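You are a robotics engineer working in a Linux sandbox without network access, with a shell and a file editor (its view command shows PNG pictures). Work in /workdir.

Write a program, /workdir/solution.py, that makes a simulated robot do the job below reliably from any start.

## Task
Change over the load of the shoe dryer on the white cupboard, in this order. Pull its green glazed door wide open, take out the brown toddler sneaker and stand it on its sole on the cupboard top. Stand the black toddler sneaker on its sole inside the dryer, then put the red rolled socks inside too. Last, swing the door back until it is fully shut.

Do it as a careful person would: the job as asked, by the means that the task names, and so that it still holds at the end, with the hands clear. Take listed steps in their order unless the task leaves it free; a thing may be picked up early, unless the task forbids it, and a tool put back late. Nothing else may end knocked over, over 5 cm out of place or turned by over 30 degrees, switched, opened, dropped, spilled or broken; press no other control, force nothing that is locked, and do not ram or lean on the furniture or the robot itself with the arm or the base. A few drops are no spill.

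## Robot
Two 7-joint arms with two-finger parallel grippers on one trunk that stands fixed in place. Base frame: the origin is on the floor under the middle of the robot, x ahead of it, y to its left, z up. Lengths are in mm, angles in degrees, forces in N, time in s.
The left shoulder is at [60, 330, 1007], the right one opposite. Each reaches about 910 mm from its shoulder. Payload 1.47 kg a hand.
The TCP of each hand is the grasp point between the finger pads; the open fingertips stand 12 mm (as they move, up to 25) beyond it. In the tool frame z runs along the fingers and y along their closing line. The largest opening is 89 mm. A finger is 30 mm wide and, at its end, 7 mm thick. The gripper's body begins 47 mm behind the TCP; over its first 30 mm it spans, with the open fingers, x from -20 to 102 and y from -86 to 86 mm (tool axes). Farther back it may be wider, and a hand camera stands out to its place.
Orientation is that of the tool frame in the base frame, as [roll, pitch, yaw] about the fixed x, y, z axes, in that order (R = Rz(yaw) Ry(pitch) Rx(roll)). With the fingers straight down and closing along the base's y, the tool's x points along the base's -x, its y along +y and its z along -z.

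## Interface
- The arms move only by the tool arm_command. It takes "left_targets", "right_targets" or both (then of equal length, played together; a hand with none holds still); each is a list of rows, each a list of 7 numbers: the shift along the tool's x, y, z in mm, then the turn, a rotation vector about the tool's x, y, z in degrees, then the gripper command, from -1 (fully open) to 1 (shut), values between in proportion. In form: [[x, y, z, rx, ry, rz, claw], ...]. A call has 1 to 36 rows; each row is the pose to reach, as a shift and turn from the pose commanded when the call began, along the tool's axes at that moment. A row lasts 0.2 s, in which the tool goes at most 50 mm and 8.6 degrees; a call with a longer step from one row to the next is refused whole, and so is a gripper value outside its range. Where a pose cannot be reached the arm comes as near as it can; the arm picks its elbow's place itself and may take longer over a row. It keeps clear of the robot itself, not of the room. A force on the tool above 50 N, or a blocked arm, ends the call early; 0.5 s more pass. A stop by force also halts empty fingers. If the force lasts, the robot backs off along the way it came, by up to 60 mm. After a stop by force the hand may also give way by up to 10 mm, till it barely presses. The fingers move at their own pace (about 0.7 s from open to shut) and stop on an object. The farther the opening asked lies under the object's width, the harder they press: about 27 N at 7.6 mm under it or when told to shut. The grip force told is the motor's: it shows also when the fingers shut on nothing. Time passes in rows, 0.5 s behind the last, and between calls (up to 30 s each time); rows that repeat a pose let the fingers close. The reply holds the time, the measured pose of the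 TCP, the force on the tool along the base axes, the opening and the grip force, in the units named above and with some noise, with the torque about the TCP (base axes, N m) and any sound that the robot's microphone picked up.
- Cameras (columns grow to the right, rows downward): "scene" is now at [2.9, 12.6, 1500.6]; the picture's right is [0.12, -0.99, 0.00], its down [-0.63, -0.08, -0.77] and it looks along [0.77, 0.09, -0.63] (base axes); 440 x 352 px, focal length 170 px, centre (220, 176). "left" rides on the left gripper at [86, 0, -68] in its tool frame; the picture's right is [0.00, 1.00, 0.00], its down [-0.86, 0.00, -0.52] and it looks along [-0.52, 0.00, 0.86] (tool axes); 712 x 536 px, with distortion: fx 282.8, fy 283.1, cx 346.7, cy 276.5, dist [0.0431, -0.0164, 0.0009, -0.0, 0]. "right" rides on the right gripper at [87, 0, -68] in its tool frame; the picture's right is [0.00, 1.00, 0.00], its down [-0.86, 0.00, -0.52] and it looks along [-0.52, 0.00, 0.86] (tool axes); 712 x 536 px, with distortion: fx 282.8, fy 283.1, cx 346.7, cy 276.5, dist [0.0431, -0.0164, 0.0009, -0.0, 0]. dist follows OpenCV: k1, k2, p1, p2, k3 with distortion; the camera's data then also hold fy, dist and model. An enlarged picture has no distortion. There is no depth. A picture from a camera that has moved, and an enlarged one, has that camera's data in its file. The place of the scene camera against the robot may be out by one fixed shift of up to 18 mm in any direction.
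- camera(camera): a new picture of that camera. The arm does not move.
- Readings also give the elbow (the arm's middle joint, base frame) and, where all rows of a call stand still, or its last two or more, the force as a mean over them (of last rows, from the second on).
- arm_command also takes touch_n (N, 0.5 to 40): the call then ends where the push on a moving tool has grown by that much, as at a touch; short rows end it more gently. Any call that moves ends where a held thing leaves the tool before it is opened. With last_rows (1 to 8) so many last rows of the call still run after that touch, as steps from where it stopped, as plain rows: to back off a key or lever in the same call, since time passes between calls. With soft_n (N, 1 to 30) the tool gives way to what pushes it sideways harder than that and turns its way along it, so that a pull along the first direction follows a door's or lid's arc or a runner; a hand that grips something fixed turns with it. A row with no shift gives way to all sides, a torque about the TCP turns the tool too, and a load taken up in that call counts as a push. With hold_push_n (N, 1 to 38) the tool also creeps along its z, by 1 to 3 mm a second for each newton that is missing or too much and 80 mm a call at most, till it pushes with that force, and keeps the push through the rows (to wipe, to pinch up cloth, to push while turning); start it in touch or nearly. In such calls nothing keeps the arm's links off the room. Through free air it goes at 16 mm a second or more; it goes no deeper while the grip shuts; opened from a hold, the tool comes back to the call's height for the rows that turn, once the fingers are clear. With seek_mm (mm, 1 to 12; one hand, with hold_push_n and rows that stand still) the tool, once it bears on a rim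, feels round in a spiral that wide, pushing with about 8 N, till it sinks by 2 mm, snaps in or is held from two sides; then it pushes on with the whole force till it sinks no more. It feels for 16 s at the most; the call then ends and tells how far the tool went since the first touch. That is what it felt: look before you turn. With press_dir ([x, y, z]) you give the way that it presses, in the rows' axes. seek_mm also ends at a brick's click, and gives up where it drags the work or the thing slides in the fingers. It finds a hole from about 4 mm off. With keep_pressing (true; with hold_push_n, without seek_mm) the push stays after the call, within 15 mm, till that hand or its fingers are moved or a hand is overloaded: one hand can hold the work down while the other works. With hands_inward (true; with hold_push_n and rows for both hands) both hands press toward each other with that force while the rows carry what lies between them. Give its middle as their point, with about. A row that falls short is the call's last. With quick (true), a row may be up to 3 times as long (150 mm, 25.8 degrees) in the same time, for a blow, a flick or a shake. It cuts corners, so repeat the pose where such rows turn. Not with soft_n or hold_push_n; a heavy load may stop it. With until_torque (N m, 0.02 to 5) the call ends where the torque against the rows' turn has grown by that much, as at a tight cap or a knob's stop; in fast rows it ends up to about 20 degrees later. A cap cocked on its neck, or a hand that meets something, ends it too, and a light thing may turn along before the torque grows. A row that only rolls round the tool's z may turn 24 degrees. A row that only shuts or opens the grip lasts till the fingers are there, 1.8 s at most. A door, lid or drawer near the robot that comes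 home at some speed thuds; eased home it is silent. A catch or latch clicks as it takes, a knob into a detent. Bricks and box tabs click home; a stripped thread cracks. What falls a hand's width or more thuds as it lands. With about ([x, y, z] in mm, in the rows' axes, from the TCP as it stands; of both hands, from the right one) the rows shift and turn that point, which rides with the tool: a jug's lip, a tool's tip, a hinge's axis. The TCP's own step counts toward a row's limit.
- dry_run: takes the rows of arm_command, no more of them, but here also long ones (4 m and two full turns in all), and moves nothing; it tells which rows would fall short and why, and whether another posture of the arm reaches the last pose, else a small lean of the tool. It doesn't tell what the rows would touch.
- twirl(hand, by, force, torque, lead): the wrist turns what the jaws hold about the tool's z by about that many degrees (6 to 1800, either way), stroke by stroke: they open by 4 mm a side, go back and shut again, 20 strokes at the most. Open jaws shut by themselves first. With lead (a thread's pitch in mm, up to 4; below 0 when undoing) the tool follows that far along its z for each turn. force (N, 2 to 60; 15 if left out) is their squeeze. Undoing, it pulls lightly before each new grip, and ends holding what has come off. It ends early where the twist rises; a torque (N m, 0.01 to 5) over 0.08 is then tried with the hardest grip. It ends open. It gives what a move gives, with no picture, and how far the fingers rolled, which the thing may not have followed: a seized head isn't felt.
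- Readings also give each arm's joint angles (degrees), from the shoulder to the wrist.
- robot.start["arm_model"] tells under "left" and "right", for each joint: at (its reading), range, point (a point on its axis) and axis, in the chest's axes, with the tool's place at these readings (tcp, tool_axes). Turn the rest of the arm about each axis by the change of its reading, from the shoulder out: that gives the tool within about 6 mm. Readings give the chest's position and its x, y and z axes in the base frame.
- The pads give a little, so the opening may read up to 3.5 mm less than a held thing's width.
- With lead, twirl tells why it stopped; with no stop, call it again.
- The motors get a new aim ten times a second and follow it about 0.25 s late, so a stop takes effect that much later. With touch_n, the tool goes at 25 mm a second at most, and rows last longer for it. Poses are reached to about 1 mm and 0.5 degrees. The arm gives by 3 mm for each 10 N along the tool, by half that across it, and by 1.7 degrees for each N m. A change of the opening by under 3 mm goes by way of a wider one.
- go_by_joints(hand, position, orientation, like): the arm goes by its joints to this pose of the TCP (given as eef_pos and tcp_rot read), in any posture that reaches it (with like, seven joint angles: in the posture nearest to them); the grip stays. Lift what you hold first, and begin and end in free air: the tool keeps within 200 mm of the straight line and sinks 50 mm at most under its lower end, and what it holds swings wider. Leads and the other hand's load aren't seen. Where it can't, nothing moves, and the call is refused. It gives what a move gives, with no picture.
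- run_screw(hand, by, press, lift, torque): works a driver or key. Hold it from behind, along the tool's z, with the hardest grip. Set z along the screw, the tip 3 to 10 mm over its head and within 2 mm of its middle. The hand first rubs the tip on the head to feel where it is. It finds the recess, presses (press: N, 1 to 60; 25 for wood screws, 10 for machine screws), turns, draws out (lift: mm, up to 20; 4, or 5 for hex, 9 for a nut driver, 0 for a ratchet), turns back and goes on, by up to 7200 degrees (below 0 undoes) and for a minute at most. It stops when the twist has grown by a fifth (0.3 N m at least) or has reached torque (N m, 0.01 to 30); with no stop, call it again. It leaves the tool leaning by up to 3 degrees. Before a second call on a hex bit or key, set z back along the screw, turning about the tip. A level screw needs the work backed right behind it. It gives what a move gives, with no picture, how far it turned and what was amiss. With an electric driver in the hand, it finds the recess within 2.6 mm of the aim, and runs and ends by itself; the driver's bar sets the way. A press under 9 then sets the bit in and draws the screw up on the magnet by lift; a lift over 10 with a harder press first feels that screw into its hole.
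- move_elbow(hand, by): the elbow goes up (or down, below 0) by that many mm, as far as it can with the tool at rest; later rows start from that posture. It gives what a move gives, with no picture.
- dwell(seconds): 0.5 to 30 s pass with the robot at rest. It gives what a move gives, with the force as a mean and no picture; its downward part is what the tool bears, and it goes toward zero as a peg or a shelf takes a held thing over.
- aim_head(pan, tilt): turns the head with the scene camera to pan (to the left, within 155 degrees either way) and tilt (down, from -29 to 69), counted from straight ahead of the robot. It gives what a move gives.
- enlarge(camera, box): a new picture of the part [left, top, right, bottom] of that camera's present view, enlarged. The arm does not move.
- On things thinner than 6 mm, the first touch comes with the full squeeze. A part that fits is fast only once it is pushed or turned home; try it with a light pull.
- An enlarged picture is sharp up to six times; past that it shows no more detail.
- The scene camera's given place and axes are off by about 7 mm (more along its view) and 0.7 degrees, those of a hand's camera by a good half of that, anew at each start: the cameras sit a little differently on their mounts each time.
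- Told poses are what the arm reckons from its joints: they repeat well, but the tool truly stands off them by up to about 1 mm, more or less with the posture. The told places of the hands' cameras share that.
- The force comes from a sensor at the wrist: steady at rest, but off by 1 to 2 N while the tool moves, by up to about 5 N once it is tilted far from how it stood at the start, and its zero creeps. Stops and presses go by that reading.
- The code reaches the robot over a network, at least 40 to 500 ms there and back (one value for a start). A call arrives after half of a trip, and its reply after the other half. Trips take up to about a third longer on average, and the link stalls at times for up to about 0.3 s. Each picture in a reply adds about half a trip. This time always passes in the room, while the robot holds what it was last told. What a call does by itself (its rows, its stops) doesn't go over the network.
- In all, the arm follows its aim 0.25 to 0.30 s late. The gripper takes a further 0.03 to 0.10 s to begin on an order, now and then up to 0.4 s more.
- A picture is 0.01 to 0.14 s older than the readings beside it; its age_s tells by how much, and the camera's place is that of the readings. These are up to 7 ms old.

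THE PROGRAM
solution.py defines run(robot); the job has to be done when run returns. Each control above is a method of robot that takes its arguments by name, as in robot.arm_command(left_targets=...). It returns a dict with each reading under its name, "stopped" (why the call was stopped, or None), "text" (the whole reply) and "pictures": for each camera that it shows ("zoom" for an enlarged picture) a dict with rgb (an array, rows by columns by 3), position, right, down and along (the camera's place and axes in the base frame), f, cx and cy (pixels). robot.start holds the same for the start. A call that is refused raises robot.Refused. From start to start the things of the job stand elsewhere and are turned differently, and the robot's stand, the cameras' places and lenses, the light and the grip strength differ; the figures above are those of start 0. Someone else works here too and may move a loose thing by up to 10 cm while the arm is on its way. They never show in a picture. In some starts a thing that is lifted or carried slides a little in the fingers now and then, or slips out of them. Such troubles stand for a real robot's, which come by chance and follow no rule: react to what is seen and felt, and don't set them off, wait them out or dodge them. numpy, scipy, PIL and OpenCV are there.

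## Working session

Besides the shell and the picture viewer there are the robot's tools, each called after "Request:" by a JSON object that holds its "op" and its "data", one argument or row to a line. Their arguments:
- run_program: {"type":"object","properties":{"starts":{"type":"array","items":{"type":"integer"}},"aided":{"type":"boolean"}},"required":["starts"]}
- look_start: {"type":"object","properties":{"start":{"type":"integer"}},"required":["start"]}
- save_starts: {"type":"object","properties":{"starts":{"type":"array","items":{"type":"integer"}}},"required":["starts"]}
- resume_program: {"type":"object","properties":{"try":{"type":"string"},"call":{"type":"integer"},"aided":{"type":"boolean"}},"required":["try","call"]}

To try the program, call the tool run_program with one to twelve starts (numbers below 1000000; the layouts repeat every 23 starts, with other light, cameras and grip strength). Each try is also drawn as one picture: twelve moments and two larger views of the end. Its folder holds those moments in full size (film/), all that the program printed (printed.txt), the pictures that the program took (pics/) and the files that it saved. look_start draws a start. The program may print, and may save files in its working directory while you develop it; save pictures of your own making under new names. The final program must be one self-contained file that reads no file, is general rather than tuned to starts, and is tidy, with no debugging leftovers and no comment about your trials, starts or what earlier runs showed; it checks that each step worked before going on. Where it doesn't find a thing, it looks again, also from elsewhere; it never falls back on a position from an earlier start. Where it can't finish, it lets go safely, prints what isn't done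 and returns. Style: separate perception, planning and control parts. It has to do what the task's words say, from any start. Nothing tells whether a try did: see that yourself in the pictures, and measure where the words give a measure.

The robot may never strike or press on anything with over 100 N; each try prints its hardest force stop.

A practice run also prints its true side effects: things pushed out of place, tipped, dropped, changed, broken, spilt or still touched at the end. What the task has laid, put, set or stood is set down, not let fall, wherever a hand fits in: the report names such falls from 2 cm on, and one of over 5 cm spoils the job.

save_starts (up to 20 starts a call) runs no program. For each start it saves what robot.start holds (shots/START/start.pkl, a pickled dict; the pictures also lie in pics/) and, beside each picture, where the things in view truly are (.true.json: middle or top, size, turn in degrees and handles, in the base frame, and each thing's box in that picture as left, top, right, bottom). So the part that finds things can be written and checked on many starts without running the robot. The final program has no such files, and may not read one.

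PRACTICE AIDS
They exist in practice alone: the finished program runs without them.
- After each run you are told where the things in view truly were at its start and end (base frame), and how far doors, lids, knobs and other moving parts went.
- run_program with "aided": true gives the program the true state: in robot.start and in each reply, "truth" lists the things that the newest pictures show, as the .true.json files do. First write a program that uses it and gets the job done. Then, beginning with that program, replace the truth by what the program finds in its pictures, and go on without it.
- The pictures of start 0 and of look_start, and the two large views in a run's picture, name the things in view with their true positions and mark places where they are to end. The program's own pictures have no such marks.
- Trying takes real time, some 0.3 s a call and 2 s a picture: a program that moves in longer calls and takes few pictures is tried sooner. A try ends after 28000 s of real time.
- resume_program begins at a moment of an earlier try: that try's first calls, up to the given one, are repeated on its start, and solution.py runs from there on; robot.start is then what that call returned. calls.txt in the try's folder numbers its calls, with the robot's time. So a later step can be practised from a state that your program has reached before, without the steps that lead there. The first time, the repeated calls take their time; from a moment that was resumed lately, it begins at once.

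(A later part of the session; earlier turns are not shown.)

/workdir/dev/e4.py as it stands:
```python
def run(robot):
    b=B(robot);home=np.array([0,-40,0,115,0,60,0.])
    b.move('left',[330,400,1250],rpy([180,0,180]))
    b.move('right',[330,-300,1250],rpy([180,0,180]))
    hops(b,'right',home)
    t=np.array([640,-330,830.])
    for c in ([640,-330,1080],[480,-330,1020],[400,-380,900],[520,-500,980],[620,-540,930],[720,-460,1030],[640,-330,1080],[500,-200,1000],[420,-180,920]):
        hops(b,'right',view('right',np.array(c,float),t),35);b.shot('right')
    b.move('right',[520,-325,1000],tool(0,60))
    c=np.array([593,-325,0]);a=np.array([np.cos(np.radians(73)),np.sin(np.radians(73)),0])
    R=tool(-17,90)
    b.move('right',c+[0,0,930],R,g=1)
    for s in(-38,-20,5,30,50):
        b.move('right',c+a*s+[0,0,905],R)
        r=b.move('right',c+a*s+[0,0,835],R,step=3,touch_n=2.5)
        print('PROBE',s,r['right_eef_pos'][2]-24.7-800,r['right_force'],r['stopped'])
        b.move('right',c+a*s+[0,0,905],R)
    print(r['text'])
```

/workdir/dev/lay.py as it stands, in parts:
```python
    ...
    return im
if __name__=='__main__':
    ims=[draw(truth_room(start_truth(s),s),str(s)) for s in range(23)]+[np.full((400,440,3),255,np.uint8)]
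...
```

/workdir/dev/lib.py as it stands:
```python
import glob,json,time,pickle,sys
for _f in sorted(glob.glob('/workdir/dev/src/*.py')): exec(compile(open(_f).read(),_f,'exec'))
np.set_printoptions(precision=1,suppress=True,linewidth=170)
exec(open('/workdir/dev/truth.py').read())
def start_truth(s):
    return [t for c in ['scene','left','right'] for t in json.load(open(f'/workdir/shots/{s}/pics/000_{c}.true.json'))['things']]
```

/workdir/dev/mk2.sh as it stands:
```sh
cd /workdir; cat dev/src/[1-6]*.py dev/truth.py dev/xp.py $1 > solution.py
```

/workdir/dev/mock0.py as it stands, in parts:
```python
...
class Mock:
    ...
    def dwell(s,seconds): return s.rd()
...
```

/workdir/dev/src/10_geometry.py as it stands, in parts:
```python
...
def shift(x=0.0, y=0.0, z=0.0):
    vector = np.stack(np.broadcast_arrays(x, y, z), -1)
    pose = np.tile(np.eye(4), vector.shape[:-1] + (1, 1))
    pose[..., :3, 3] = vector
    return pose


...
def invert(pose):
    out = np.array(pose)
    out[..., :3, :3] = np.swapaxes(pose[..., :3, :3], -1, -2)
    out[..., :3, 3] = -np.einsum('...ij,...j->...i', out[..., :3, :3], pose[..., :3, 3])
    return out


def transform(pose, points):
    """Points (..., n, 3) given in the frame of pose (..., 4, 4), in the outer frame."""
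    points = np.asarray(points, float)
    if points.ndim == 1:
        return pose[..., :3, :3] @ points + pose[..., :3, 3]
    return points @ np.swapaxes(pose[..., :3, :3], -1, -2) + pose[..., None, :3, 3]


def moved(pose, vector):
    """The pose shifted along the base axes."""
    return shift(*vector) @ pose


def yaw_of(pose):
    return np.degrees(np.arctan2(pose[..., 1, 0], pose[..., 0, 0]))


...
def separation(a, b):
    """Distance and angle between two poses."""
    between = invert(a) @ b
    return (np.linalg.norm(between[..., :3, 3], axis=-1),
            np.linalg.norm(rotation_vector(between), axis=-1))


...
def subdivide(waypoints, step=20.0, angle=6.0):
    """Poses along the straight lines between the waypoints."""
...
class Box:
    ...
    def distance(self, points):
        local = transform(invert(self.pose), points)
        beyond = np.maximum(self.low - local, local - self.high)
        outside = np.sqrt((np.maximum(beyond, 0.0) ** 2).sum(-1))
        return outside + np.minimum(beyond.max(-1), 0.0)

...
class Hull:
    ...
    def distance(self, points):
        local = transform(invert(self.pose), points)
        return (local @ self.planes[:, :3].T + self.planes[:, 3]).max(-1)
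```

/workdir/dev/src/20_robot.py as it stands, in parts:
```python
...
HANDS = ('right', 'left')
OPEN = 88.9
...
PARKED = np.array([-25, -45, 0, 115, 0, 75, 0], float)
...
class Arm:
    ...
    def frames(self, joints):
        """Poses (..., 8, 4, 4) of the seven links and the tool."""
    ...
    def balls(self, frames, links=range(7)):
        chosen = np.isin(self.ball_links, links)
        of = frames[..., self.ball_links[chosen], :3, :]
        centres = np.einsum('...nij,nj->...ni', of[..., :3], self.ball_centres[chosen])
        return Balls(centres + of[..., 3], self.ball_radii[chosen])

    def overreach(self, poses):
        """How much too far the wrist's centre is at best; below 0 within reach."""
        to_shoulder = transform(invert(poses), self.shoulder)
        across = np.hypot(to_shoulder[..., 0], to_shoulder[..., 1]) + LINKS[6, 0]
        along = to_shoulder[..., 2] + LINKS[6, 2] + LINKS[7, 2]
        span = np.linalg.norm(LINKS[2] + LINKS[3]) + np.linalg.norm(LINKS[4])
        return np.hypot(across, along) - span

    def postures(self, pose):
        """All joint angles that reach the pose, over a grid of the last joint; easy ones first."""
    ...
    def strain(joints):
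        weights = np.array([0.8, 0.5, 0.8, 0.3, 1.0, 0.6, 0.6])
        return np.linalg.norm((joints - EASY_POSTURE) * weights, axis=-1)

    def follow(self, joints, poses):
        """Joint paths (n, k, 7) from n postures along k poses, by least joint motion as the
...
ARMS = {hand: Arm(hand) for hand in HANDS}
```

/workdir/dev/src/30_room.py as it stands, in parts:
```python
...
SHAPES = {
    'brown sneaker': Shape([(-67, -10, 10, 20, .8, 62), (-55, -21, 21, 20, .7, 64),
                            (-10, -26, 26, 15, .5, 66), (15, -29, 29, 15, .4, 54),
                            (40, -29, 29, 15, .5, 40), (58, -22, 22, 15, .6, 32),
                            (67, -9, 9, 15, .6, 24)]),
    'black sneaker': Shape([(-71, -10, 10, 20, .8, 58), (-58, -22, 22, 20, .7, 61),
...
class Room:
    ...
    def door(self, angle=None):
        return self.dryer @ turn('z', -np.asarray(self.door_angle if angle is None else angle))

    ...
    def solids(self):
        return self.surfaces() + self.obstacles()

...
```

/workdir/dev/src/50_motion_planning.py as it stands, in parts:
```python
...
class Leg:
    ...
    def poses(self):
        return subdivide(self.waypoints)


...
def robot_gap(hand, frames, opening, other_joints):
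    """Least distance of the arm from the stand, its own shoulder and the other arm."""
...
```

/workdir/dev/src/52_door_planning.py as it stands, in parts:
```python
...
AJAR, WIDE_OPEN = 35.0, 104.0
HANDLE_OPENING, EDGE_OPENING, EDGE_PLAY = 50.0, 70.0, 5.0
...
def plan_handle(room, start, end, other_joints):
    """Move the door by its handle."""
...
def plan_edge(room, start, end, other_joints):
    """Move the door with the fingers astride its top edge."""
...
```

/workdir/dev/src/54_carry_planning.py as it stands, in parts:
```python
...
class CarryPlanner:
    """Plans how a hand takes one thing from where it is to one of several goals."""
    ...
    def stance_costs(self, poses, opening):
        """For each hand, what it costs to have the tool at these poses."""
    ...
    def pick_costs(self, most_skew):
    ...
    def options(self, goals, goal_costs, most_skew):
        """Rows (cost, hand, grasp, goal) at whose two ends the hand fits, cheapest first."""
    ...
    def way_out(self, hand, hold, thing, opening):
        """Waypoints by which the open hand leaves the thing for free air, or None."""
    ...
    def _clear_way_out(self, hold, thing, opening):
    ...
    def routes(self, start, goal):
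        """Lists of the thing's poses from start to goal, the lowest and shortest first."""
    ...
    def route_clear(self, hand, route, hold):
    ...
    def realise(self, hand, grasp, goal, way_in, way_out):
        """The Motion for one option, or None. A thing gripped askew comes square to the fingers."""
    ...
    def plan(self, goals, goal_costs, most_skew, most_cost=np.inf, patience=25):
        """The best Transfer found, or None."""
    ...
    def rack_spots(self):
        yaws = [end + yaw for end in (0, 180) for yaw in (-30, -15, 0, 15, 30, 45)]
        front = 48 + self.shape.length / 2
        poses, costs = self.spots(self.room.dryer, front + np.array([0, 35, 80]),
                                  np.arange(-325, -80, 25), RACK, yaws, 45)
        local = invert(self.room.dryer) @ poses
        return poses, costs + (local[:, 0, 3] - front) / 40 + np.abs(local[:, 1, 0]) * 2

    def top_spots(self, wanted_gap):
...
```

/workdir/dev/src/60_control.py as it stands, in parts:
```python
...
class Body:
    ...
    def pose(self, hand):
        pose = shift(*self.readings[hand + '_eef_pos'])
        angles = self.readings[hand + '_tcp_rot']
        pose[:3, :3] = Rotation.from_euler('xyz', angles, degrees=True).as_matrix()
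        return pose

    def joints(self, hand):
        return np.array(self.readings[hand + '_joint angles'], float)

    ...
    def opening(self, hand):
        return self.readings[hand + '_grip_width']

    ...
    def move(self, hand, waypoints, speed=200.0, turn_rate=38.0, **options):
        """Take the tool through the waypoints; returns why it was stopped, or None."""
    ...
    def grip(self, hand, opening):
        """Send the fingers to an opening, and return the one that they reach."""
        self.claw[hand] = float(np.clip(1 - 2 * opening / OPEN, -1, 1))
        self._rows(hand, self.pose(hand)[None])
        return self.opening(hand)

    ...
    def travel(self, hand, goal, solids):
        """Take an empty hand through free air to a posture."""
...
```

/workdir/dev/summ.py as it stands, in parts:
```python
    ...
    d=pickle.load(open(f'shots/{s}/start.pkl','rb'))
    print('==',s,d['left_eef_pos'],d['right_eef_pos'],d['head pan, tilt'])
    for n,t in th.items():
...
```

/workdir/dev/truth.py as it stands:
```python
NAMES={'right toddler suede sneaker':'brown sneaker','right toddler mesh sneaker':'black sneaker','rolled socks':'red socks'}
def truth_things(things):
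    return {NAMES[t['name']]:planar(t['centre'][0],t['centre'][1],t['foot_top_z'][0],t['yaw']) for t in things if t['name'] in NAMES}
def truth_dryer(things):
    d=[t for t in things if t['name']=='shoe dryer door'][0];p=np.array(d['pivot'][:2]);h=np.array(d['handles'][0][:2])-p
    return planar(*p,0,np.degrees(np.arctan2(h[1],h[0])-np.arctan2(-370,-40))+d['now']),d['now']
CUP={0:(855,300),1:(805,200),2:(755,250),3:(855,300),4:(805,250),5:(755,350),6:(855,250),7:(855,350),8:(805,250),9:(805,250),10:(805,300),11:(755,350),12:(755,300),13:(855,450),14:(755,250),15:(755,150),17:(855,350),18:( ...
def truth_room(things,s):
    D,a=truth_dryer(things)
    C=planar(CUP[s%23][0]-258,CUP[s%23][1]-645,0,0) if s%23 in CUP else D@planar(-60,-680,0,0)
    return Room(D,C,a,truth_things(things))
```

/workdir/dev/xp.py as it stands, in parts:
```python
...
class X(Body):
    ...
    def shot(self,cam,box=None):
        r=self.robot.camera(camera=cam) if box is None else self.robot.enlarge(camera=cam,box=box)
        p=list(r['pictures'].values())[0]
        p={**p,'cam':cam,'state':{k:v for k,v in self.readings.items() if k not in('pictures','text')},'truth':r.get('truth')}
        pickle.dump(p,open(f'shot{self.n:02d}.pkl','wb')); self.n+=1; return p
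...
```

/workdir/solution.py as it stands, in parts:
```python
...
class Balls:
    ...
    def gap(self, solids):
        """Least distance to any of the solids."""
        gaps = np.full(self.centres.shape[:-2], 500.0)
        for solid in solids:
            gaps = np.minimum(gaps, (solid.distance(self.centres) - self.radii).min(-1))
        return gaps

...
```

View /workdir/dev/sheet.png

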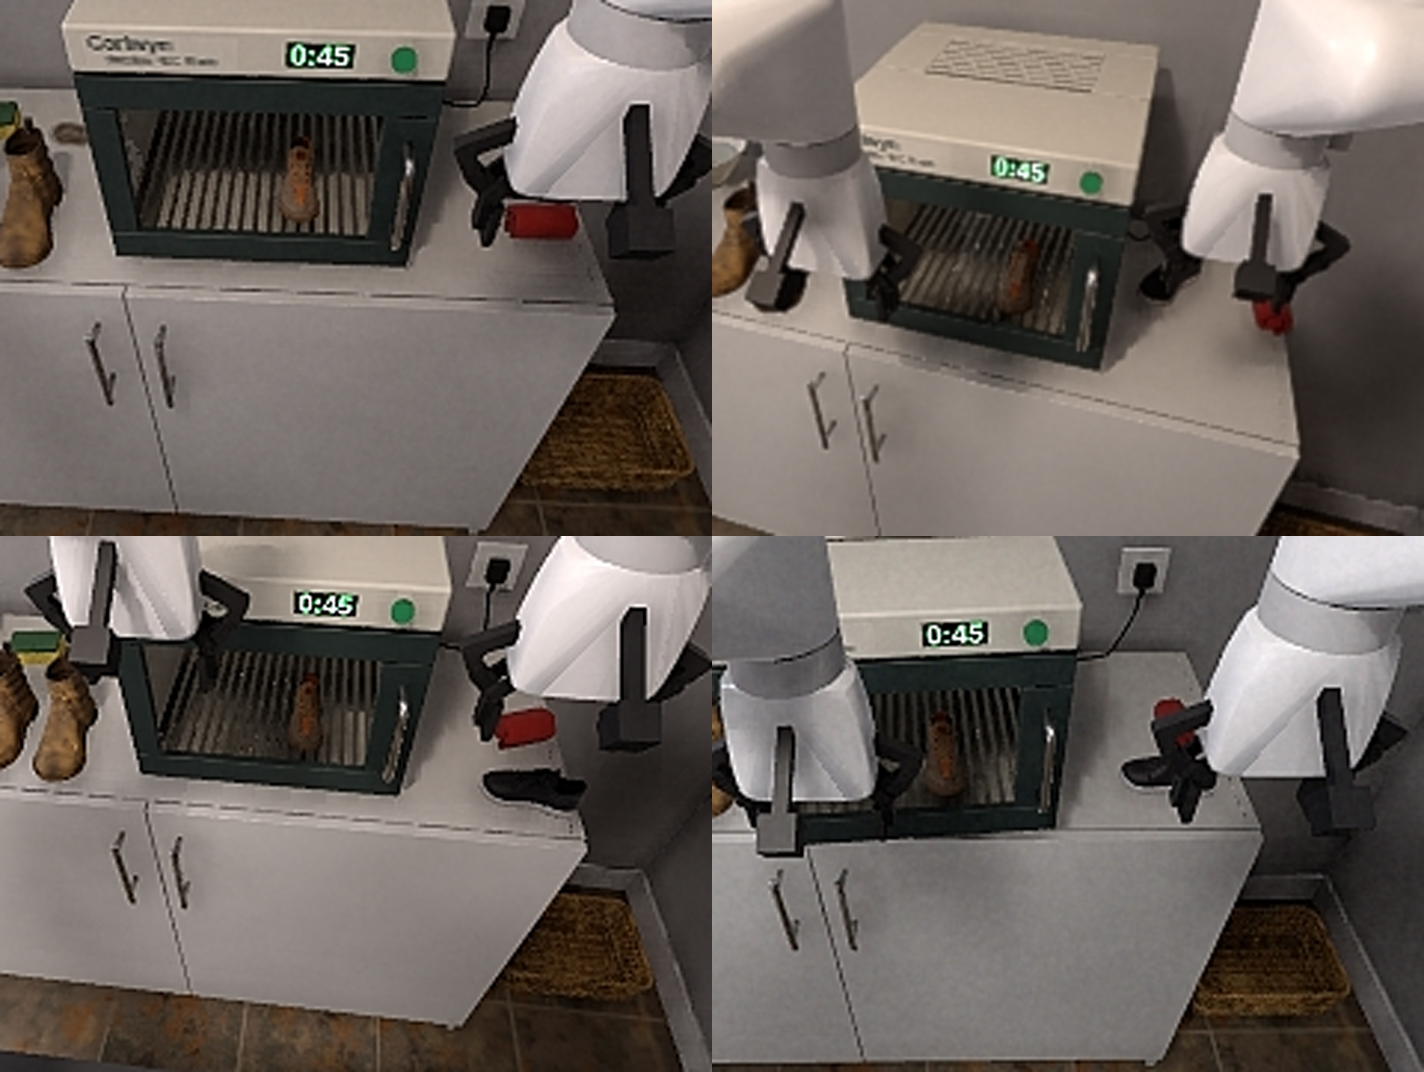

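```bash
cd /workdir/dev; cat > t8.py <<'E'
exec(open('/workdir/dev/lib.py').read())
for s in map(int,sys.argv[2:]):
    n=[k for k in SHAPES if k.startswith(sys.argv[1])][0]
    room=truth_room(start_truth(s),s);room.door_angle=105
    if n[:2]!='br': del room.things['brown sneaker']
    P=CarryPlanner(room,n);start=room.things[n]
    goals,c=P.top_spots(70) if n[:2]=='br' else P.rack_spots()
    picks=P.pick_costs(21);print(s,len(goals),'goals',{h:int(np.isfinite(v).sum()) for h,v in picks.items()})
    opts=P.options(goals,c,21);print(len(opts))
    C=Counter()
    for cost,hand,grasp,goal in opts[::max(1,len(opts)//100)]:
        hold=start@P.grasps.poses[grasp];square=P.grasps.square[P.grasps.parent[grasp]];op=P.grasps.opening[grasp]
        if P._clear_way_out(hold,start,op) is None: C[hand,'in-hand']+=1;continue
        wi=P.way_out(hand,hold,start,op)
        if wi is None: C[hand,'in-arm']+=1;continue
        if P._clear_way_out(goals[goal]@square,goals[goal],OPEN) is None: C[hand,'out-hand']+=1;continue
        wo=P.way_out(hand,goals[goal]@square,goals[goal],OPEN)
        if wo is None: C[hand,'out-arm']+=1;continue
        ok=[P.route_clear(hand,r,square) for r in P.routes(hold@invert(square),goals[goal])]
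        if not any(ok): C[hand,'route']+=1;continue
        C[hand,'ok' if P.realise(hand,grasp,goals[goal],wi,wo) else 'arm']+=1
    print(C)
E
export OMP_NUM_THREADS=1 OPENBLAS_NUM_THREADS=1; python3 t8.py br 5 7 12 13 21 & python3 t8.py bl 8 10 18 21 > o2.txt; wait; cat o2.txt
```

```text
5 58 goals {'right': 361, 'left': 566}
15
Counter({('right', 'in-arm'): 15})
7 97 goals {'right': 116, 'left': 422}
5
Counter({('right', 'route'): 5})
12 62 goals {'right': 424, 'left': 552}
110
Counter({('right', 'in-arm'): 80, ('right', 'arm'): 19, ('right', 'ok'): 6, ('right', 'route'): 5})
13 370 goals {'right': 0, 'left': 524}
50
Counter({('left', 'in-arm'): 30, ('left', 'out-arm'): 20})
21 189 goals {'right': 0, 'left': 194}
0
Counter()
8 342 goals {'right': 6, 'left': 0}
48
Counter({('right', 'in-arm'): 48})
10 342 goals {'right': 0, 'left': 0}
0
Counter()
18 342 goals {'right': 4, 'left': 0}
11
Counter({('right', 'in-arm'): 11})
21 342 goals {'right': 1, 'left': 0}
0
Counter()
```

```bash
cd /workdir/dev; cat > t9.py <<'E'
exec(open('/workdir/dev/lib.py').read())
NS=['cup','rack','rwall','lwall','ceil','panel','back','clutter','bwall','rw','door','handle','t1','t2']
def why(hand,way,opening,solids):
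    arm=ARMS[hand];poses=subdivide(way)
    o=arm.overreach(poses).max()
    if o>-4: return f'over{o:.0f}'
    q=arm.postures(poses[0])
    if not len(q): return f'nopost(o{o:.0f})'
    q=q[arm.strain(q)<200]
    if not len(q): return 'strain'
    path,kept=arm.follow(q,poses)
    if not kept.any(): return f'follow({len(q)},o{o:.0f})'
    fr=arm.frames(path[kept]);b=arm.balls(fr)
    g=np.array([b.gap([s]).min(1) for s in solids]+[robot_gap(hand,fr,opening,PARKED).min(1)-5])
    i=g.min(0).argmax();k=g[:,i].argmin()
    link=arm.ball_links[(solids[k].distance(b.centres[i])-b.radii).min(0).argmin()] if k<len(solids) else ''
    return f"{(NS+['x'])[k] if k<len(solids) else 'robot'}:{g[k,i]:.0f}(l{link},n{kept.sum()})"
if __name__=='__main__':
  for s in map(int,sys.argv[2:]):
    n=[k for k in SHAPES if k.startswith(sys.argv[1])][0]
    room=truth_room(start_truth(s),s);room.door_angle=105
    if n[:2]!='br': del room.things['brown sneaker']
    P=CarryPlanner(room,n);start=room.things[n]
    goals,c=P.top_spots(70) if n[:2]=='br' else P.rack_spots()
    picks=P.pick_costs(45);print('==',s)
    for hand in HANDS:
      for i,sq in enumerate(P.grasps.square):
        if n[:2]=='br' and not P.grasps.flat[i]: continue
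        f=np.flatnonzero(P.grasps.parent==i)
        if not len(f) or not np.isfinite(picks[hand][f]).any(): continue
        g=f[picks[hand][f].argmin()];hold=start@P.grasps.poses[g];op=P.grasps.opening[g]
        w=P._clear_way_out(hold,start,op)
        pl=P.stance_costs(goals@sq,OPEN)[hand]+c;k=pl.argmin();w2=P._clear_way_out(goals[k]@sq,goals[k],OPEN)
        G=invert(room.dryer)@goals[k]
        print(hand,sq[[0,2],3],round(np.degrees(np.arctan2(-sq[2,2],sq[0,2]))),'sk',round(P.grasps.skew[g]),round(picks[hand][g]),why(hand,w,op,P.solids) if w else 'hand','| place',np.isfinite(pl).sum(),*([round(pl[k]),G[:2,3],round(yaw_of(G)),why(hand,w2,OPEN,P.solids) if w2 else 'hand'] if np.isfinite(pl[k]) else []))
E
export OMP_NUM_THREADS=1 OPENBLAS_NUM_THREADS=1; python3 t9.py br 5 13 | grep -v "place 0" & python3 t9.py bl 8 10 18 21 > o2.txt; wait; cat o2.txt
```

```text
== 5
right [-34.  42.] 135 sk 0 17 panel:-10(l5,n36) | place 1 14 [ 247. -598.] -150 t1:58(l5,n43)
right [-34.  34.] 125 sk 16 18 panel:-38(l5,n35) | place 1 14 [ 247. -598.] -150 t1:69(l5,n32)
right [-19.  30.] 125 sk 0 5 panel:-28(l5,n30) | place 2 16 [ 275. -576.] -135 t1:76(l5,n24)
== 13
left [-34.  46.] 145 sk 0 20 panel:26(l5,n178) | place 1 13 [  47.9 -554.2] 93 rwall:-46(l5,n34)
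left [11. 26.] 145 sk 0 4 panel:69(l5,n180) | place 1 14 [  50.3 -598.2] 93 rwall:-45(l5,n34)
left [-34.  42.] 135 sk 0 17 panel:-10(l5,n88) | place 1 11 [  47.9 -554.2] 93 rwall:-38(l5,n31)
left [-19.  34.] 135 sk 0 6 panel:6(l5,n97) | place 1 10 [  47.9 -554.2] 93 rwall:-53(l5,n34)
left [-4. 26.] 135 sk 0 1 panel:22(l5,n118) | place 1 7 [  49.1 -576.2] 93 rwall:-46(l5,n34)
left [11. 26.] 135 sk 0 3 panel:33(l5,n132) | place 1 11 [  50.3 -598.2] 93 rwall:-39(l5,n31)
left [-34.  34.] 125 sk 0 16 panel:-37(l5,n49) | place 2 7 [  46.8 -532.3] 93 rwall:-26(l5,n32)
left [-19.  30.] 125 sk 0 4 panel:-29(l5,n59) | place 2 6 [  47.9 -554.2] 93 rwall:-19(l5,n31)
left [-4. 26.] 125 sk 0 0 panel:-21(l5,n68) | place 2 6 [  47.9 -554.2] 93 rwall:-34(l5,n29)
left [11. 26.] 125 sk 0 3 panel:-11(l5,n74) | place 2 5 [  49.1 -576.2] 93 rwall:-27(l5,n31)
== 8
right [-19.  54.] 35 sk 25 27 rwall:-54(l5,n25) | place 106 0 [ 119. -250.] 0 panel:61(l5,n82)
right [-34.  38.] 45 sk 43 51 rwall:-56(l5,n21) | place 104 0 [ 119. -250.] 0 panel:45(l5,n60)
right [-19.  46.] 45 sk 25 30 rwall:-31(l5,n22) | place 102 0 [ 119. -250.] 0 panel:28(l5,n54)
right [-4. 54.] 45 sk 10 22 rwall:-52(l5,n23) | place 93 0 [ 119. -250.] 0 panel:11(l5,n47)
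right [-4. 46.] 55 sk 10 21 rwall:-12(l5,n20) | place 78 0 [ 119. -275.] 0 panel:-28(l5,n41)
right [11. 46.] 55 sk 10 24 rwall:3(l5,n23) | place 63 0 [ 119. -275.] 0 panel:-41(l5,n39)
right [11. 38.] 70 sk 10 24 rwall:73(l5,n17) | place 21 8 [ 119. -275.] 15 hand
right [-19.  50.] 155 sk 25 33 over-2 | place 99 0 [ 119. -250.] 180 panel:61(l5,n102)
right [-34.  50.] 145 sk 25 40 over2 | place 82 0 [ 119. -250.] 180 panel:23(l5,n57)
right [11. 38.] 70 sk 10 24 rwall:73(l5,n17) | place 19 8 [ 119. -275.] 15 hand
== 10
right [-34.  38.] 25 sk 43 51 cup:69(l5,n139) | place 94 0 [ 119. -250.] 0 rack:90(l5,n95)
right [-19.  54.] 35 sk 34 40 t1:57(l5,n112) | place 85 0 [ 119. -250.] 0 panel:61(l5,n54)
== 18
right [11. 26.] 110 sk 33 24 rwall:68(l5,n14) | place 0
right [-34.  50.] 145 sk 19 32 rwall:-6(l5,n26) | place 7 4 [ 119. -275.] -165 panel:20(l5,n43)
right [-19.  42.] 145 sk 25 26 rwall:20(l5,n42) | place 12 3 [ 119. -250.] -150 rwall:23(l5,n46)
right [-34.  46.] 135 sk 25 30 rwall:40(l5,n29) | place 3 5 [ 119. -275.] -165 panel:-13(l5,n23)
right [-19.  38.] 135 sk 19 21 rwall:4(l5,n24) | place 6 5 [ 119. -275.] -165 panel:-1(l5,n32)
right [-4. 30.] 135 sk 33 24 panel:23(l5,n37) | place 10 3 [ 119. -250.] -150 panel:2(l5,n33)
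right [-34.  42.] 125 sk 33 38 rwall:70(l5,n26) | place 0
right [-19.  34.] 125 sk 25 21 rwall:50(l5,n20) | place 2 6 [ 119. -275.] -150 hand
right [-4. 26.] 125 sk 25 22 rwall:41(l5,n23) | place 4 6 [ 119. -250.] -150 panel:-28(l5,n21)
right [11. 26.] 110 sk 31 23 rwall:54(l5,n21) | place 0
== 21
right [-19.  50.] 155 sk 25 27 t1:20(l4,n22) | place 0
right [-4. 46.] 155 sk 25 23 t1:23(l4,n29) | place 0
right [11. 34.] 155 sk 20 21 cup:27(l4,n23) | place 0
right [-34.  50.] 145 sk 34 39 t1:33(l4,n13) | place 0
right [-19.  42.] 145 sk 34 32 t1:34(l4,n25) | place 0
right [-4. 38.] 145 sk 25 19 t1:33(l4,n21) | place 0
right [11. 30.] 145 sk 25 19 t1:33(l4,n24) | place 0
right [-34.  46.] 135 sk 43 52 t1:55(l4,n17) | place 0
right [-4. 30.] 135 sk 33 24 t1:45(l4,n15) | place 0
right [11. 26.] 135 sk 25 18 t1:54(l4,n17) | place 0
```

```bash
cd /workdir/dev; cat e5.py; cat mock0.py; cat ../runs/010_start2/printed.txt | tail -50
```

```text
def run(robot):
    b=X(robot);room=truth_room(robot.start['truth'],int(2))
    for h in HANDS:
        b.move(h,[moved(b.pose(h),(-50,0,120))]);b.travel(h,PARKED,room.solids())
    b.shot('scene',[130,70,330,230])
    def go(m,wide,narrow,end,**kw):
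        h=m.hand;b.grip(h,wide);b.travel(h,m.posture,room.solids())
        b.move(h,m.legs['reach'].waypoints[1:],speed=100);b.shot(h);b.grip(h,narrow);b.door()
        w=m.legs['swing'].waypoints
        for part in np.array_split(np.array(w[1:]),3): b.move(h,list(part),speed=100,**kw);b.door()
        b.grip(h,wide);b.door();b.move(h,m.legs['leave'].waypoints[1:]);b.door();room.door_angle=end
        return h
    h=go(plan_handle(room,0,AJAR,PARKED),HANDLE_OPENING,0,AJAR)
    m=plan_edge(room,AJAR,WIDE_OPEN,PARKED)
    if m.hand!=h: b.travel(h,PARKED,room.solids())
    go(m,EDGE_OPENING,28,WIDE_OPEN);b.grip(m.hand,OPEN);b.travel(m.hand,PARKED,room.solids())
    b.shot('scene',[130,70,330,230]);b.door()
    for eye,t in(((-150,-250,930),(150,-250,930)),((-130,-400,1000),(120,-250,870)),((-110,-150,1000),(120,-250,870)),((-30,-250,1020),(120,-250,860))):
        b.look('right',room,transform(room.dryer,eye),transform(room.dryer,t))
    b.travel('right',PARKED,room.solids())
    h=go(plan_edge(room,WIDE_OPEN,AJAR,PARKED),EDGE_OPENING,28,AJAR)
    m=plan_handle(room,AJAR,0,PARKED)
    if m.hand!=h: b.travel(h,PARKED,room.solids())
    go(m,HANDLE_OPENING,0,0)
import sys,os
exec(open('/workdir/dev/lib.py').read())
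class Mock:
    class Refused(Exception): pass
    def __init__(s,n):
        d=pickle.load(open(f'/workdir/shots/{n}/start.pkl','rb'));s.pics=d['pictures'];s.truth=start_truth(n)
        s.q={h:np.array(d[h+'_joint angles']) for h in HANDS};s.w={h:88.8 for h in HANDS};s.t=0;s.start=s.rd()
    def rd(s):
        r={'stopped':None,'text':'','clock':round(s.t,1),'truth':s.truth,'pictures':s.pics}
        for h in HANDS:
            T=ARMS[h].tool(s.q[h]);r[h+'_eef_pos']=T[:3,3].round(1).tolist();r[h+'_tcp_rot']=Rotation.from_matrix(T[:3,:3]).as_euler('xyz',degrees=True).tolist()
            r[h+'_joint angles']=s.q[h].tolist();r[h+'_force']=[0,0,0];r[h+'_grip_width']=s.w[h];r[h+'_finger_force']=0
        return r
    def arm_command(s,**k):
        for h in HANDS:
            rows=k.get(h+'_targets')
            if rows is None: continue
            assert 1<=len(rows)<=36
            T=ARMS[h].tool(s.q[h]);P=np.array([T]+[T@small_motion(np.array(r[:6])) for r in rows]);a,b=separation(P[:-1],P[1:]);assert a.max()<50 and b.max()<8.6,(a,b)
            p,ok=ARMS[h].follow(s.q[h][None],subdivide(list(P)));s.q[h]=p[0,-1];s.w[h]=(1-rows[-1][6])/2*OPEN;s.t+=.2*len(rows)+.6
            if not ok[0]: print('MOCK: off the path',p[0,-1])
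        return s.rd()
    def go_by_joints(s,hand,position,orientation,like): s.q[hand]=np.array(like);s.t+=2;return s.rd()
    def camera(s,camera): return s.rd()
    def enlarge(s,camera,box): return s.rd()
    def dwell(s,seconds): return s.rd()
if __name__=='__main__':
    os.chdir('/tmp');g={};exec(compile(open('/workdir/solution.py').read(),'solution.py','exec'),g);g['run'](Mock(int(sys.argv[1])))
54.2 l 1 [365.7, 308.9, 1156.2] F [-0.1, 0.3, 0.1] w 88.8 0.1
55.9 l J [367.0, 389.1, 1223.2] F [0.1, 0.3, 0.0] w 88.8 0.0
57.5 l J [358.3, 468.9, 1282.7] F [0.2, -0.1, 0.0] w 88.8 0.0
   door 105.4
60.8 r J [482.7, -161.7, 1302.0] F [-0.4, -1.1, 1.2] w 88.8 0.0
62.3 r J [291.6, 158.4, 1309.7] F [-0.5, -0.6, 1.0] w 88.8 0.1
64.5 r J [515.2, -13.7, 949.4] F [0.1, -0.6, 0.9] w 88.8 0.0
66.5 r J [513.6, -22.0, 950.4] F [0.0, -0.9, 1.0] w 88.8 0.0
68.4 r J [505.1, -37.0, 947.3] F [-0.2, -0.6, 0.9] w 88.8 0.1
70.4 r J [488.4, -57.5, 939.9] F [0.2, -0.5, 1.0] w 88.8 0.2
72.2 r J [469.7, 141.4, 945.4] F [-0.4, -1.0, 1.1] w 88.8 0.0
73.9 r J [412.6, 173.2, 931.9] F [-0.3, -0.5, 0.9] w 88.8 0.1
75.7 r J [531.6, 49.4, 970.9] F [0.1, -0.6, 0.8] w 88.8 0.0
77.5 r J [494.8, 82.4, 904.9] F [-0.5, -0.9, 0.7] w 88.8 0.0
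79.2 r J [589.2, -14.6, 932.1] F [-0.1, -0.5, 1.0] w 88.8 0.1
85.4 r J [444.5, 27.0, 965.1] F [-0.3, -0.6, 0.5] w 88.8 0.1
87.0 r J [367.5, -125.3, 970.4] F [0.4, 0.1, 0.2] w 88.8 0.1
89.6 r J [358.4, -468.7, 1282.4] F [0.2, -0.1, 0.0] w 88.8 0.0
91.9 l 1 [357.9, 469.3, 1282.8] F [0.0, 0.5, -0.4] w 69.9 0.0
93.5 l J [366.1, 309.1, 1156.1] F [-0.2, 0.2, -0.1] w 69.9 0.1
95.1 l 5 [365.7, 310.2, 1086.0] F [-0.2, 0.0, -0.1] w 69.9 0.0
96.4 l 1 [365.6, 309.7, 1086.1] F [-0.1, 0.0, -0.2] w 27.6 0.0
   door 105.1
98.2 l 6 [366.9, 224.2, 1086.2] F [-0.1, 0.1, 0.1] w 27.6 0.0
   door 79.4
99.8 l 5 [399.6, 154.0, 1086.3] F [0.1, 0.0, -0.2] w 27.6 0.0
   door 55.6
101.5 l 5 [454.0, 100.9, 1085.8] F [-0.1, -0.2, 0.1] w 27.6 0.1
   door 34.1
102.7 l 1 [454.0, 100.9, 1085.4] F [-0.1, 0.3, 0.1] w 70.5 0.1
   door 34.0
103.9 l 3 [454.8, 101.4, 1156.0] F [0.0, -0.1, -0.2] w 70.5 0.2
   door 34.0
106.7 l 1 [454.7, 101.3, 1156.5] F [-0.1, -0.1, 0.2] w 50.4 0.0
109.6 l J [371.7, 73.2, 1270.7] F [0.3, 0.5, -0.2] w 50.4 0.0
111.5 l J [278.2, 103.4, 1378.7] F [0.0, 0.6, -0.9] w 50.4 0.1
113.2 l J [267.7, -14.2, 1004.3] F [-0.3, 0.4, -0.2] w 50.4 0.1
114.9 l 5 [316.6, -10.6, 955.3] F [-0.2, 0.3, -0.1] w 50.4 0.0
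116.2 l 1 [315.2, -11.9, 955.5] F [-2.5, -2.4, -0.1] w 12.0 26.5
   door 34.8
117.8 l 5 [377.1, -56.0, 955.5] F [-4.0, -5.1, 0.3] w 12.0 26.7
   door 23.2
119.4 l 5 [446.6, -86.4, 955.6] F [-3.5, -9.0, 0.4] w 12.0 26.5
   door 11.6
121.0 l 5 [520.5, -102.1, 955.6] F [-2.5, -12.6, 0.8] w 12.0 26.1 heard: click
   door -0.0
122.6 l 1 [520.5, -102.3, 955.6] F [-0.4, 0.4, 0.1] w 50.4 0.1
   door 0.0
123.8 l 3 [490.5, -122.3, 1002.1] F [-0.3, 0.9, -0.5] w 50.4 0.0
   door 0.0
```

```bash
cd /workdir/dev; python3 - <<'E'
import pickle
K={s:pickle.load(open(f'/workdir/shots/{s}/start.pkl','rb'))['left_eef_pos']+pickle.load(open(f'/workdir/shots/{s}/start.pkl','rb'))['right_eef_pos'] for s in range(23)}
open('truth.py','a').write("KEYS="+repr({s:[round(x) for x in v] for s,v in K.items()})+"\ndef layout_of(start):\n    return min(KEYS,key=lambda s:np.abs(np.array(KEYS[s])-(list(start['left_eef_pos'])+list(start['right_eef_pos']))).sum())\n")
print(K)
E
cat > e6.py <<'E'
def run(robot):
    b=X(robot);lay=layout_of(robot.start);room=truth_room(robot.start['truth'],lay);print('layout',lay)
    def tr(name=None,hand=None):
        T=b.readings.get('truth') or []
        for t in T:
            if NAMES.get(t['name'])==name:
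                P=truth_things([t])[name];P[:3,3]=t['centre']
                print('   T',name,t['centre'],t['yaw'],'tilt',t['tilt'],t['foot_top_z'],*(['in hand',(invert(b.pose(hand))@P)[:3,3]] if hand else []))
    def see(cam,box=None):
        p=b.shot(cam,box);room.things.update(truth_things(p['truth']));b.readings['truth']=p['truth']
    for h in HANDS:
        b.move(h,[moved(b.pose(h),(-50,0,120))]);b.travel(h,PARKED,room.solids())
    see('scene');see('scene',[130,70,350,246])
    D=lambda *p:transform(room.dryer,p)
    def look(h,eye,t):
        p=b.look(h,room,eye,t)
        if p: room.things.update(truth_things(p['truth']))
    look('right',D(-80,-600,1150),D(130,-540,800));look('right',D(-300,-400,1100),D(0,-300,950));b.travel('right',PARKED,room.solids())
    look('left',D(-300,-200,1100),D(0,-250,950));b.travel('left',PARKED,room.solids())
    def use(h):
        o=HANDS[h==HANDS[0]]
        if np.abs(b.joints(o)-PARKED).max()>12: b.travel(o,PARKED,room.solids())
    def go(m,wide,narrow,end,**kw):
        h=m.hand;use(h);b.grip(h,wide);b.travel(h,m.posture,room.solids())
        if narrow==0: see(h)
        b.move(h,m.legs['reach'].waypoints[1:],speed=100);b.grip(h,narrow)
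        b.move(h,m.legs['swing'].waypoints[1:],speed=100,**kw)
        b.grip(h,wide);b.move(h,m.legs['leave'].waypoints[1:]);b.door();room.door_angle=end
    go(plan_handle(room,0,AJAR,PARKED),HANDLE_OPENING,0,AJAR)
    go(plan_edge(room,AJAR,WIDE_OPEN,PARKED),EDGE_OPENING,28,WIDE_OPEN)
    for n in SHAPES:
        for attempt in range(4):
            P=CarryPlanner(room,n)
            goals,c=P.top_spots(70) if n[:2]=='br' else P.rack_spots()
            if n[:2]=='bl': c=c+np.abs((invert(room.dryer)@goals)[:,1,3]+125)/25
            T=P.plan(goals,c,21)
            if T is None: print('NO PLAN',n);break
            m=T.motion;h=m.hand;z=T.hold[:3,2];was=room.things[n]
            print('PLAN',n,h,round(T.cost),'x,h',T.hold[[0,2],3],'pitch',round(np.degrees(np.arctan2(-z[2],z[0]))),'skew',separation(invert(was)@m.legs['reach'].waypoints[-1],T.hold)[1].round(),'goal',T.goal[:3,3],yaw_of(T.goal).round())
            use(h);b.grip(h,m.legs['reach'].opening);b.travel(h,m.posture,room.solids());see(h);tr(n)
            if separation(was,room.things[n])[0]>4: print('MOVED');continue
            w=m.legs['reach'].waypoints
            if len(w)>2 and separation(w[0],w[1])[0]>25: b.move(h,[w[1]],speed=100);see(h);tr(n)
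            if separation(was,room.things[n])[0]>4: print('MOVED');b.move(h,[w[0]]);continue
            st=b.move(h,w[-1:],speed=60,touch_n=6);tr(n,h)
            wd=b.grip(h,0);tr(n,h)
            w=m.legs['carry'].waypoints
            st=b.move(h,w[1:2],speed=60);tr(n,h);see(h)
            if not st and b.opening(h)>25:
                st=b.move(h,w[2:-1],speed=150);tr(n,h);see(h)
            if st or b.opening(h)<25:
                print('LOST');robot.dwell(seconds=1);see('scene',[130,70,350,246]);tr(n);b.grip(h,OPEN);continue
            b.move(h,[moved(w[-1],(0,0,-10))],speed=15,touch_n=3);tr(n,h)
            b.grip(h,OPEN);tr(n,h);b.move(h,m.legs['leave'].waypoints[1:],speed=100);see(h);tr(n)
            break
    use('left');use('right');see('scene',[130,70,350,246])
    go(plan_edge(room,WIDE_OPEN,AJAR,PARKED),EDGE_OPENING,28,AJAR)
    go(plan_handle(room,AJAR,0,PARKED),HANDLE_OPENING,0,0)
    use('left');use('right');see('scene',[130,70,350,246])
E
sh mk2.sh dev/e6.py; export OMP_NUM_THREADS=1 OPENBLAS_NUM_THREADS=1; time python3 mock0.py 3 | grep -v " J " | cut -c1-150 | tail -70
```

```text
{0: [366.5, 136.8, 1162.4, 356.6, -161.7, 1141.2], 1: [417.6, 200.3, 1108.4, 349.9, -176.6, 1174.8], 2: [362.7, 147.6, 1179.7, 346.4, -182.5, 1164.7], 3: [365.3, 138.9, 1092.4, 340.9, -192.9, 1140.3], 4: [369.3, 130.4, 1152.9, 354.8, -166.0, 1132.2], 5: [332.4, 207.6, 1186.0, 370.9, -122.7, 1096.2], 6: [359.3, 154.8, 1130.0, 364.7, -142.7, 1161.8], 7: [338.7, 196.7, 1190.9, 366.4, -136.8, 1092.3], 8: [378.2, 573.2, 1104.7, 355.5, -164.9, 1145.4], 9: [351.2, 173.1, 1195.3, 373.8, -117.2, 1172.7], 10: [348.9, 607.4, 1154.9, 349.2, -177.1, 1105.9], 11: [331.5, 208.0, 1192.9, 368.5, -133.7, 1173.6], 12: [362.4, 147.6, 1118.4, 369.8, -128.9, 1104.6], 13: [464.5, 456.4, 1112.7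, 317.9, -43.2, 1157.7], 14: [374.5, 113.1, 1182.3, 359.2, -156.5, 1102.6], 15: [530.9, 79.3, 1123.7, 331.6, -208.5, 1158.3], 16: [379.9, 95.7, 1156.5, 337.3, -198.9, 1129.7], 17: [318.6, 635.6, 1158.5, 384.3, -72.5, 1155.4], 18: [373.2, 273.0, 1106.9, 485.6, -77.1, 1110.9], 19: [368.5, 132.6, 1196.1, 347.0, -181.4, 1177.6], 20: [374.1, 115.5, 1116.9, 363.4, -144.8, 1119.9], 21: [359.4, 156.7, 1151.2, 416.5, -201.3, 1091.1], 22: [369.3, 130.6, 1098.9, 334.9, -201.8, 1161.3]}
layout 3
1.6 r 5 [290.7, -192.8, 1260.6] F [0, 0, 0] w 88.9 0 
7.2 l 5 [315.3, 138.9, 1212.7] F [0, 0, 0] w 88.9 0 
32.0 l 1 [358.3, 469.1, 1282.7] F [0, 0, 0] w 50.00000000000001 0 
39.6 l 5 [565.5, -77.4, 959.3] F [0, 0, 0] w 50.00000000000001 0 
40.4 l 1 [565.5, -77.4, 959.3] F [0, 0, 0] w 0.0 0 
43.6 l 13 [353.2, -2.0, 959.2] F [0, 0, 0] w 0.0 0 
44.4 l 1 [353.2, -2.0, 959.2] F [0, 0, 0] w 50.00000000000001 0 
45.6 l 3 [303.7, -1.6, 1008.8] F [0, 0, 0] w 50.00000000000001 0 
   door 0.0
46.4 l 1 [303.7, -1.6, 1008.8] F [0, 0, 0] w 70.0 0 
54.0 l 5 [485.7, 119.9, 1086.0] F [0, 0, 0] w 70.0 0 
54.8 l 1 [485.7, 119.9, 1086.0] F [0, 0, 0] w 28.0 0 
58.2 l 14 [380.2, 320.7, 1086.0] F [0, 0, 0] w 28.0 0 
59.0 l 1 [380.2, 320.7, 1086.0] F [0, 0, 0] w 70.0 0 
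60.2 l 3 [380.2, 320.6, 1156.0] F [0, 0, 0] w 70.0 0 
   door 0.0
PLAN brown sneaker right 15 x,h [11. 26.] pitch 145 skew 0.0 goal [ 881. -168.  800.] -165.0
63.0 r 1 [358.3, -469.1, 1282.7] F [0, 0, 0] w 88.9 0 
   T brown sneaker [717.0, 57.0, 869.0] -175.0 tilt 0 [836.0, 902.0]
   T brown sneaker [717.0, 57.0, 869.0] -175.0 tilt 0 [836.0, 902.0]
   T brown sneaker [717.0, 57.0, 869.0] -175.0 tilt 0 [836.0, 902.0]
74.4 r 4 [661.2, 52.2, 907.0] F [0, 0, 0] w 88.9 0 
   T brown sneaker [717.0, 57.0, 869.0] -175.0 tilt 0 [836.0, 902.0]
   T brown sneaker [717.0, 57.0, 869.0] -175.0 tilt 0 [836.0, 902.0]
   T brown sneaker [717.0, 57.0, 869.0] -175.0 tilt 0 [836.0, 902.0]
76.4 r 7 [706.1, 56.0, 862.0] F [0, 0, 0] w 88.9 0 
   T brown sneaker [717.0, 57.0, 869.0] -175.0 tilt 0 [836.0, 902.0] in hand [12. -0.  5.]
   T brown sneaker [717.0, 57.0, 869.0] -175.0 tilt 0 [836.0, 902.0] in hand [12. -0.  5.]
   T brown sneaker [717.0, 57.0, 869.0] -175.0 tilt 0 [836.0, 902.0] in hand [12. -0.  5.]
77.2 r 1 [706.1, 56.0, 862.0] F [0, 0, 0] w 0.0 0 
   T brown sneaker [717.0, 57.0, 869.0] -175.0 tilt 0 [836.0, 902.0] in hand [12. -0.  5.]
   T brown sneaker [717.0, 57.0, 869.0] -175.0 tilt 0 [836.0, 902.0] in hand [12. -0.  5.]
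   T brown sneaker [717.0, 57.0, 869.0] -175.0 tilt 0 [836.0, 902.0] in hand [12. -0.  5.]
78.4 r 3 [706.0, 56.0, 882.0] F [0, 0, 0] w 0.0 0 
   T brown sneaker [717.0, 57.0, 869.0] -175.0 tilt 0 [836.0, 902.0] in hand [-4.3 -0.  16.5]
   T brown sneaker [717.0, 57.0, 869.0] -175.0 tilt 0 [836.0, 902.0] in hand [-4.3 -0.  16.5]
   T brown sneaker [717.0, 57.0, 869.0] -175.0 tilt 0 [836.0, 902.0] in hand [-4.3 -0.  16.5]
LOST
   T brown sneaker [717.0, 57.0, 869.0] -175.0 tilt 0 [836.0, 902.0]
   T brown sneaker [717.0, 57.0, 869.0] -175.0 tilt 0 [836.0, 902.0]
   T brown sneaker [717.0, 57.0, 869.0] -175.0 tilt 0 [836.0, 902.0]
79.2 r 1 [706.0, 56.0, 882.0] F [0, 0, 0] w 88.9 0 
PLAN brown sneaker right 15 x,h [11. 26.] pitch 145 skew 0.0 goal [ 881. -168.  800.] -165.0
80.0 r 1 [706.0, 56.0, 882.0] F [0, 0, 0] w 88.9 0 Traceback (most recent call last):
  File "/workdir/dev/mock0.py", line 28, in <module>
    os.chdir('/tmp');g={};exec(compile(open('/workdir/solution.py').read(),'solution.py','exec'),g);g['run'](Mock(int(sys.argv[1])))
                                                                                                    ~~~~~~~~^^^^^^^^^^^^^^^^^^^^^^^^
  File "solution.py", line 1090, in run
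    use(h);b.grip(h,m.legs['reach'].opening);b.travel(h,m.posture,room.solids());see(h);tr(n)
                                             ~~~~~~~~^^^^^^^^^^^^^^^^^^^^^^^^^^^
  File "solution.py", line 1007, in travel
    raise Failure(f'the {hand} arm found no free way')
Failure: the right arm found no free way

real	0m16.143s
user	0m15.727s
sys	0m0.275s
```

```bash
cd /workdir/dev; python3 - <<'E'
s=open('e6.py').read()
s=s.replace("b.grip(h,OPEN);continue","b.grip(h,OPEN);b.move(h,[b.pose(h)@shift(z=-70)]);b.move(h,[b.pose(h)@shift(z=-30)]);see(h);continue")
open('e6.py','w').write(s)
E
sh mk2.sh dev/e6.py
```

```text
(no output)
```

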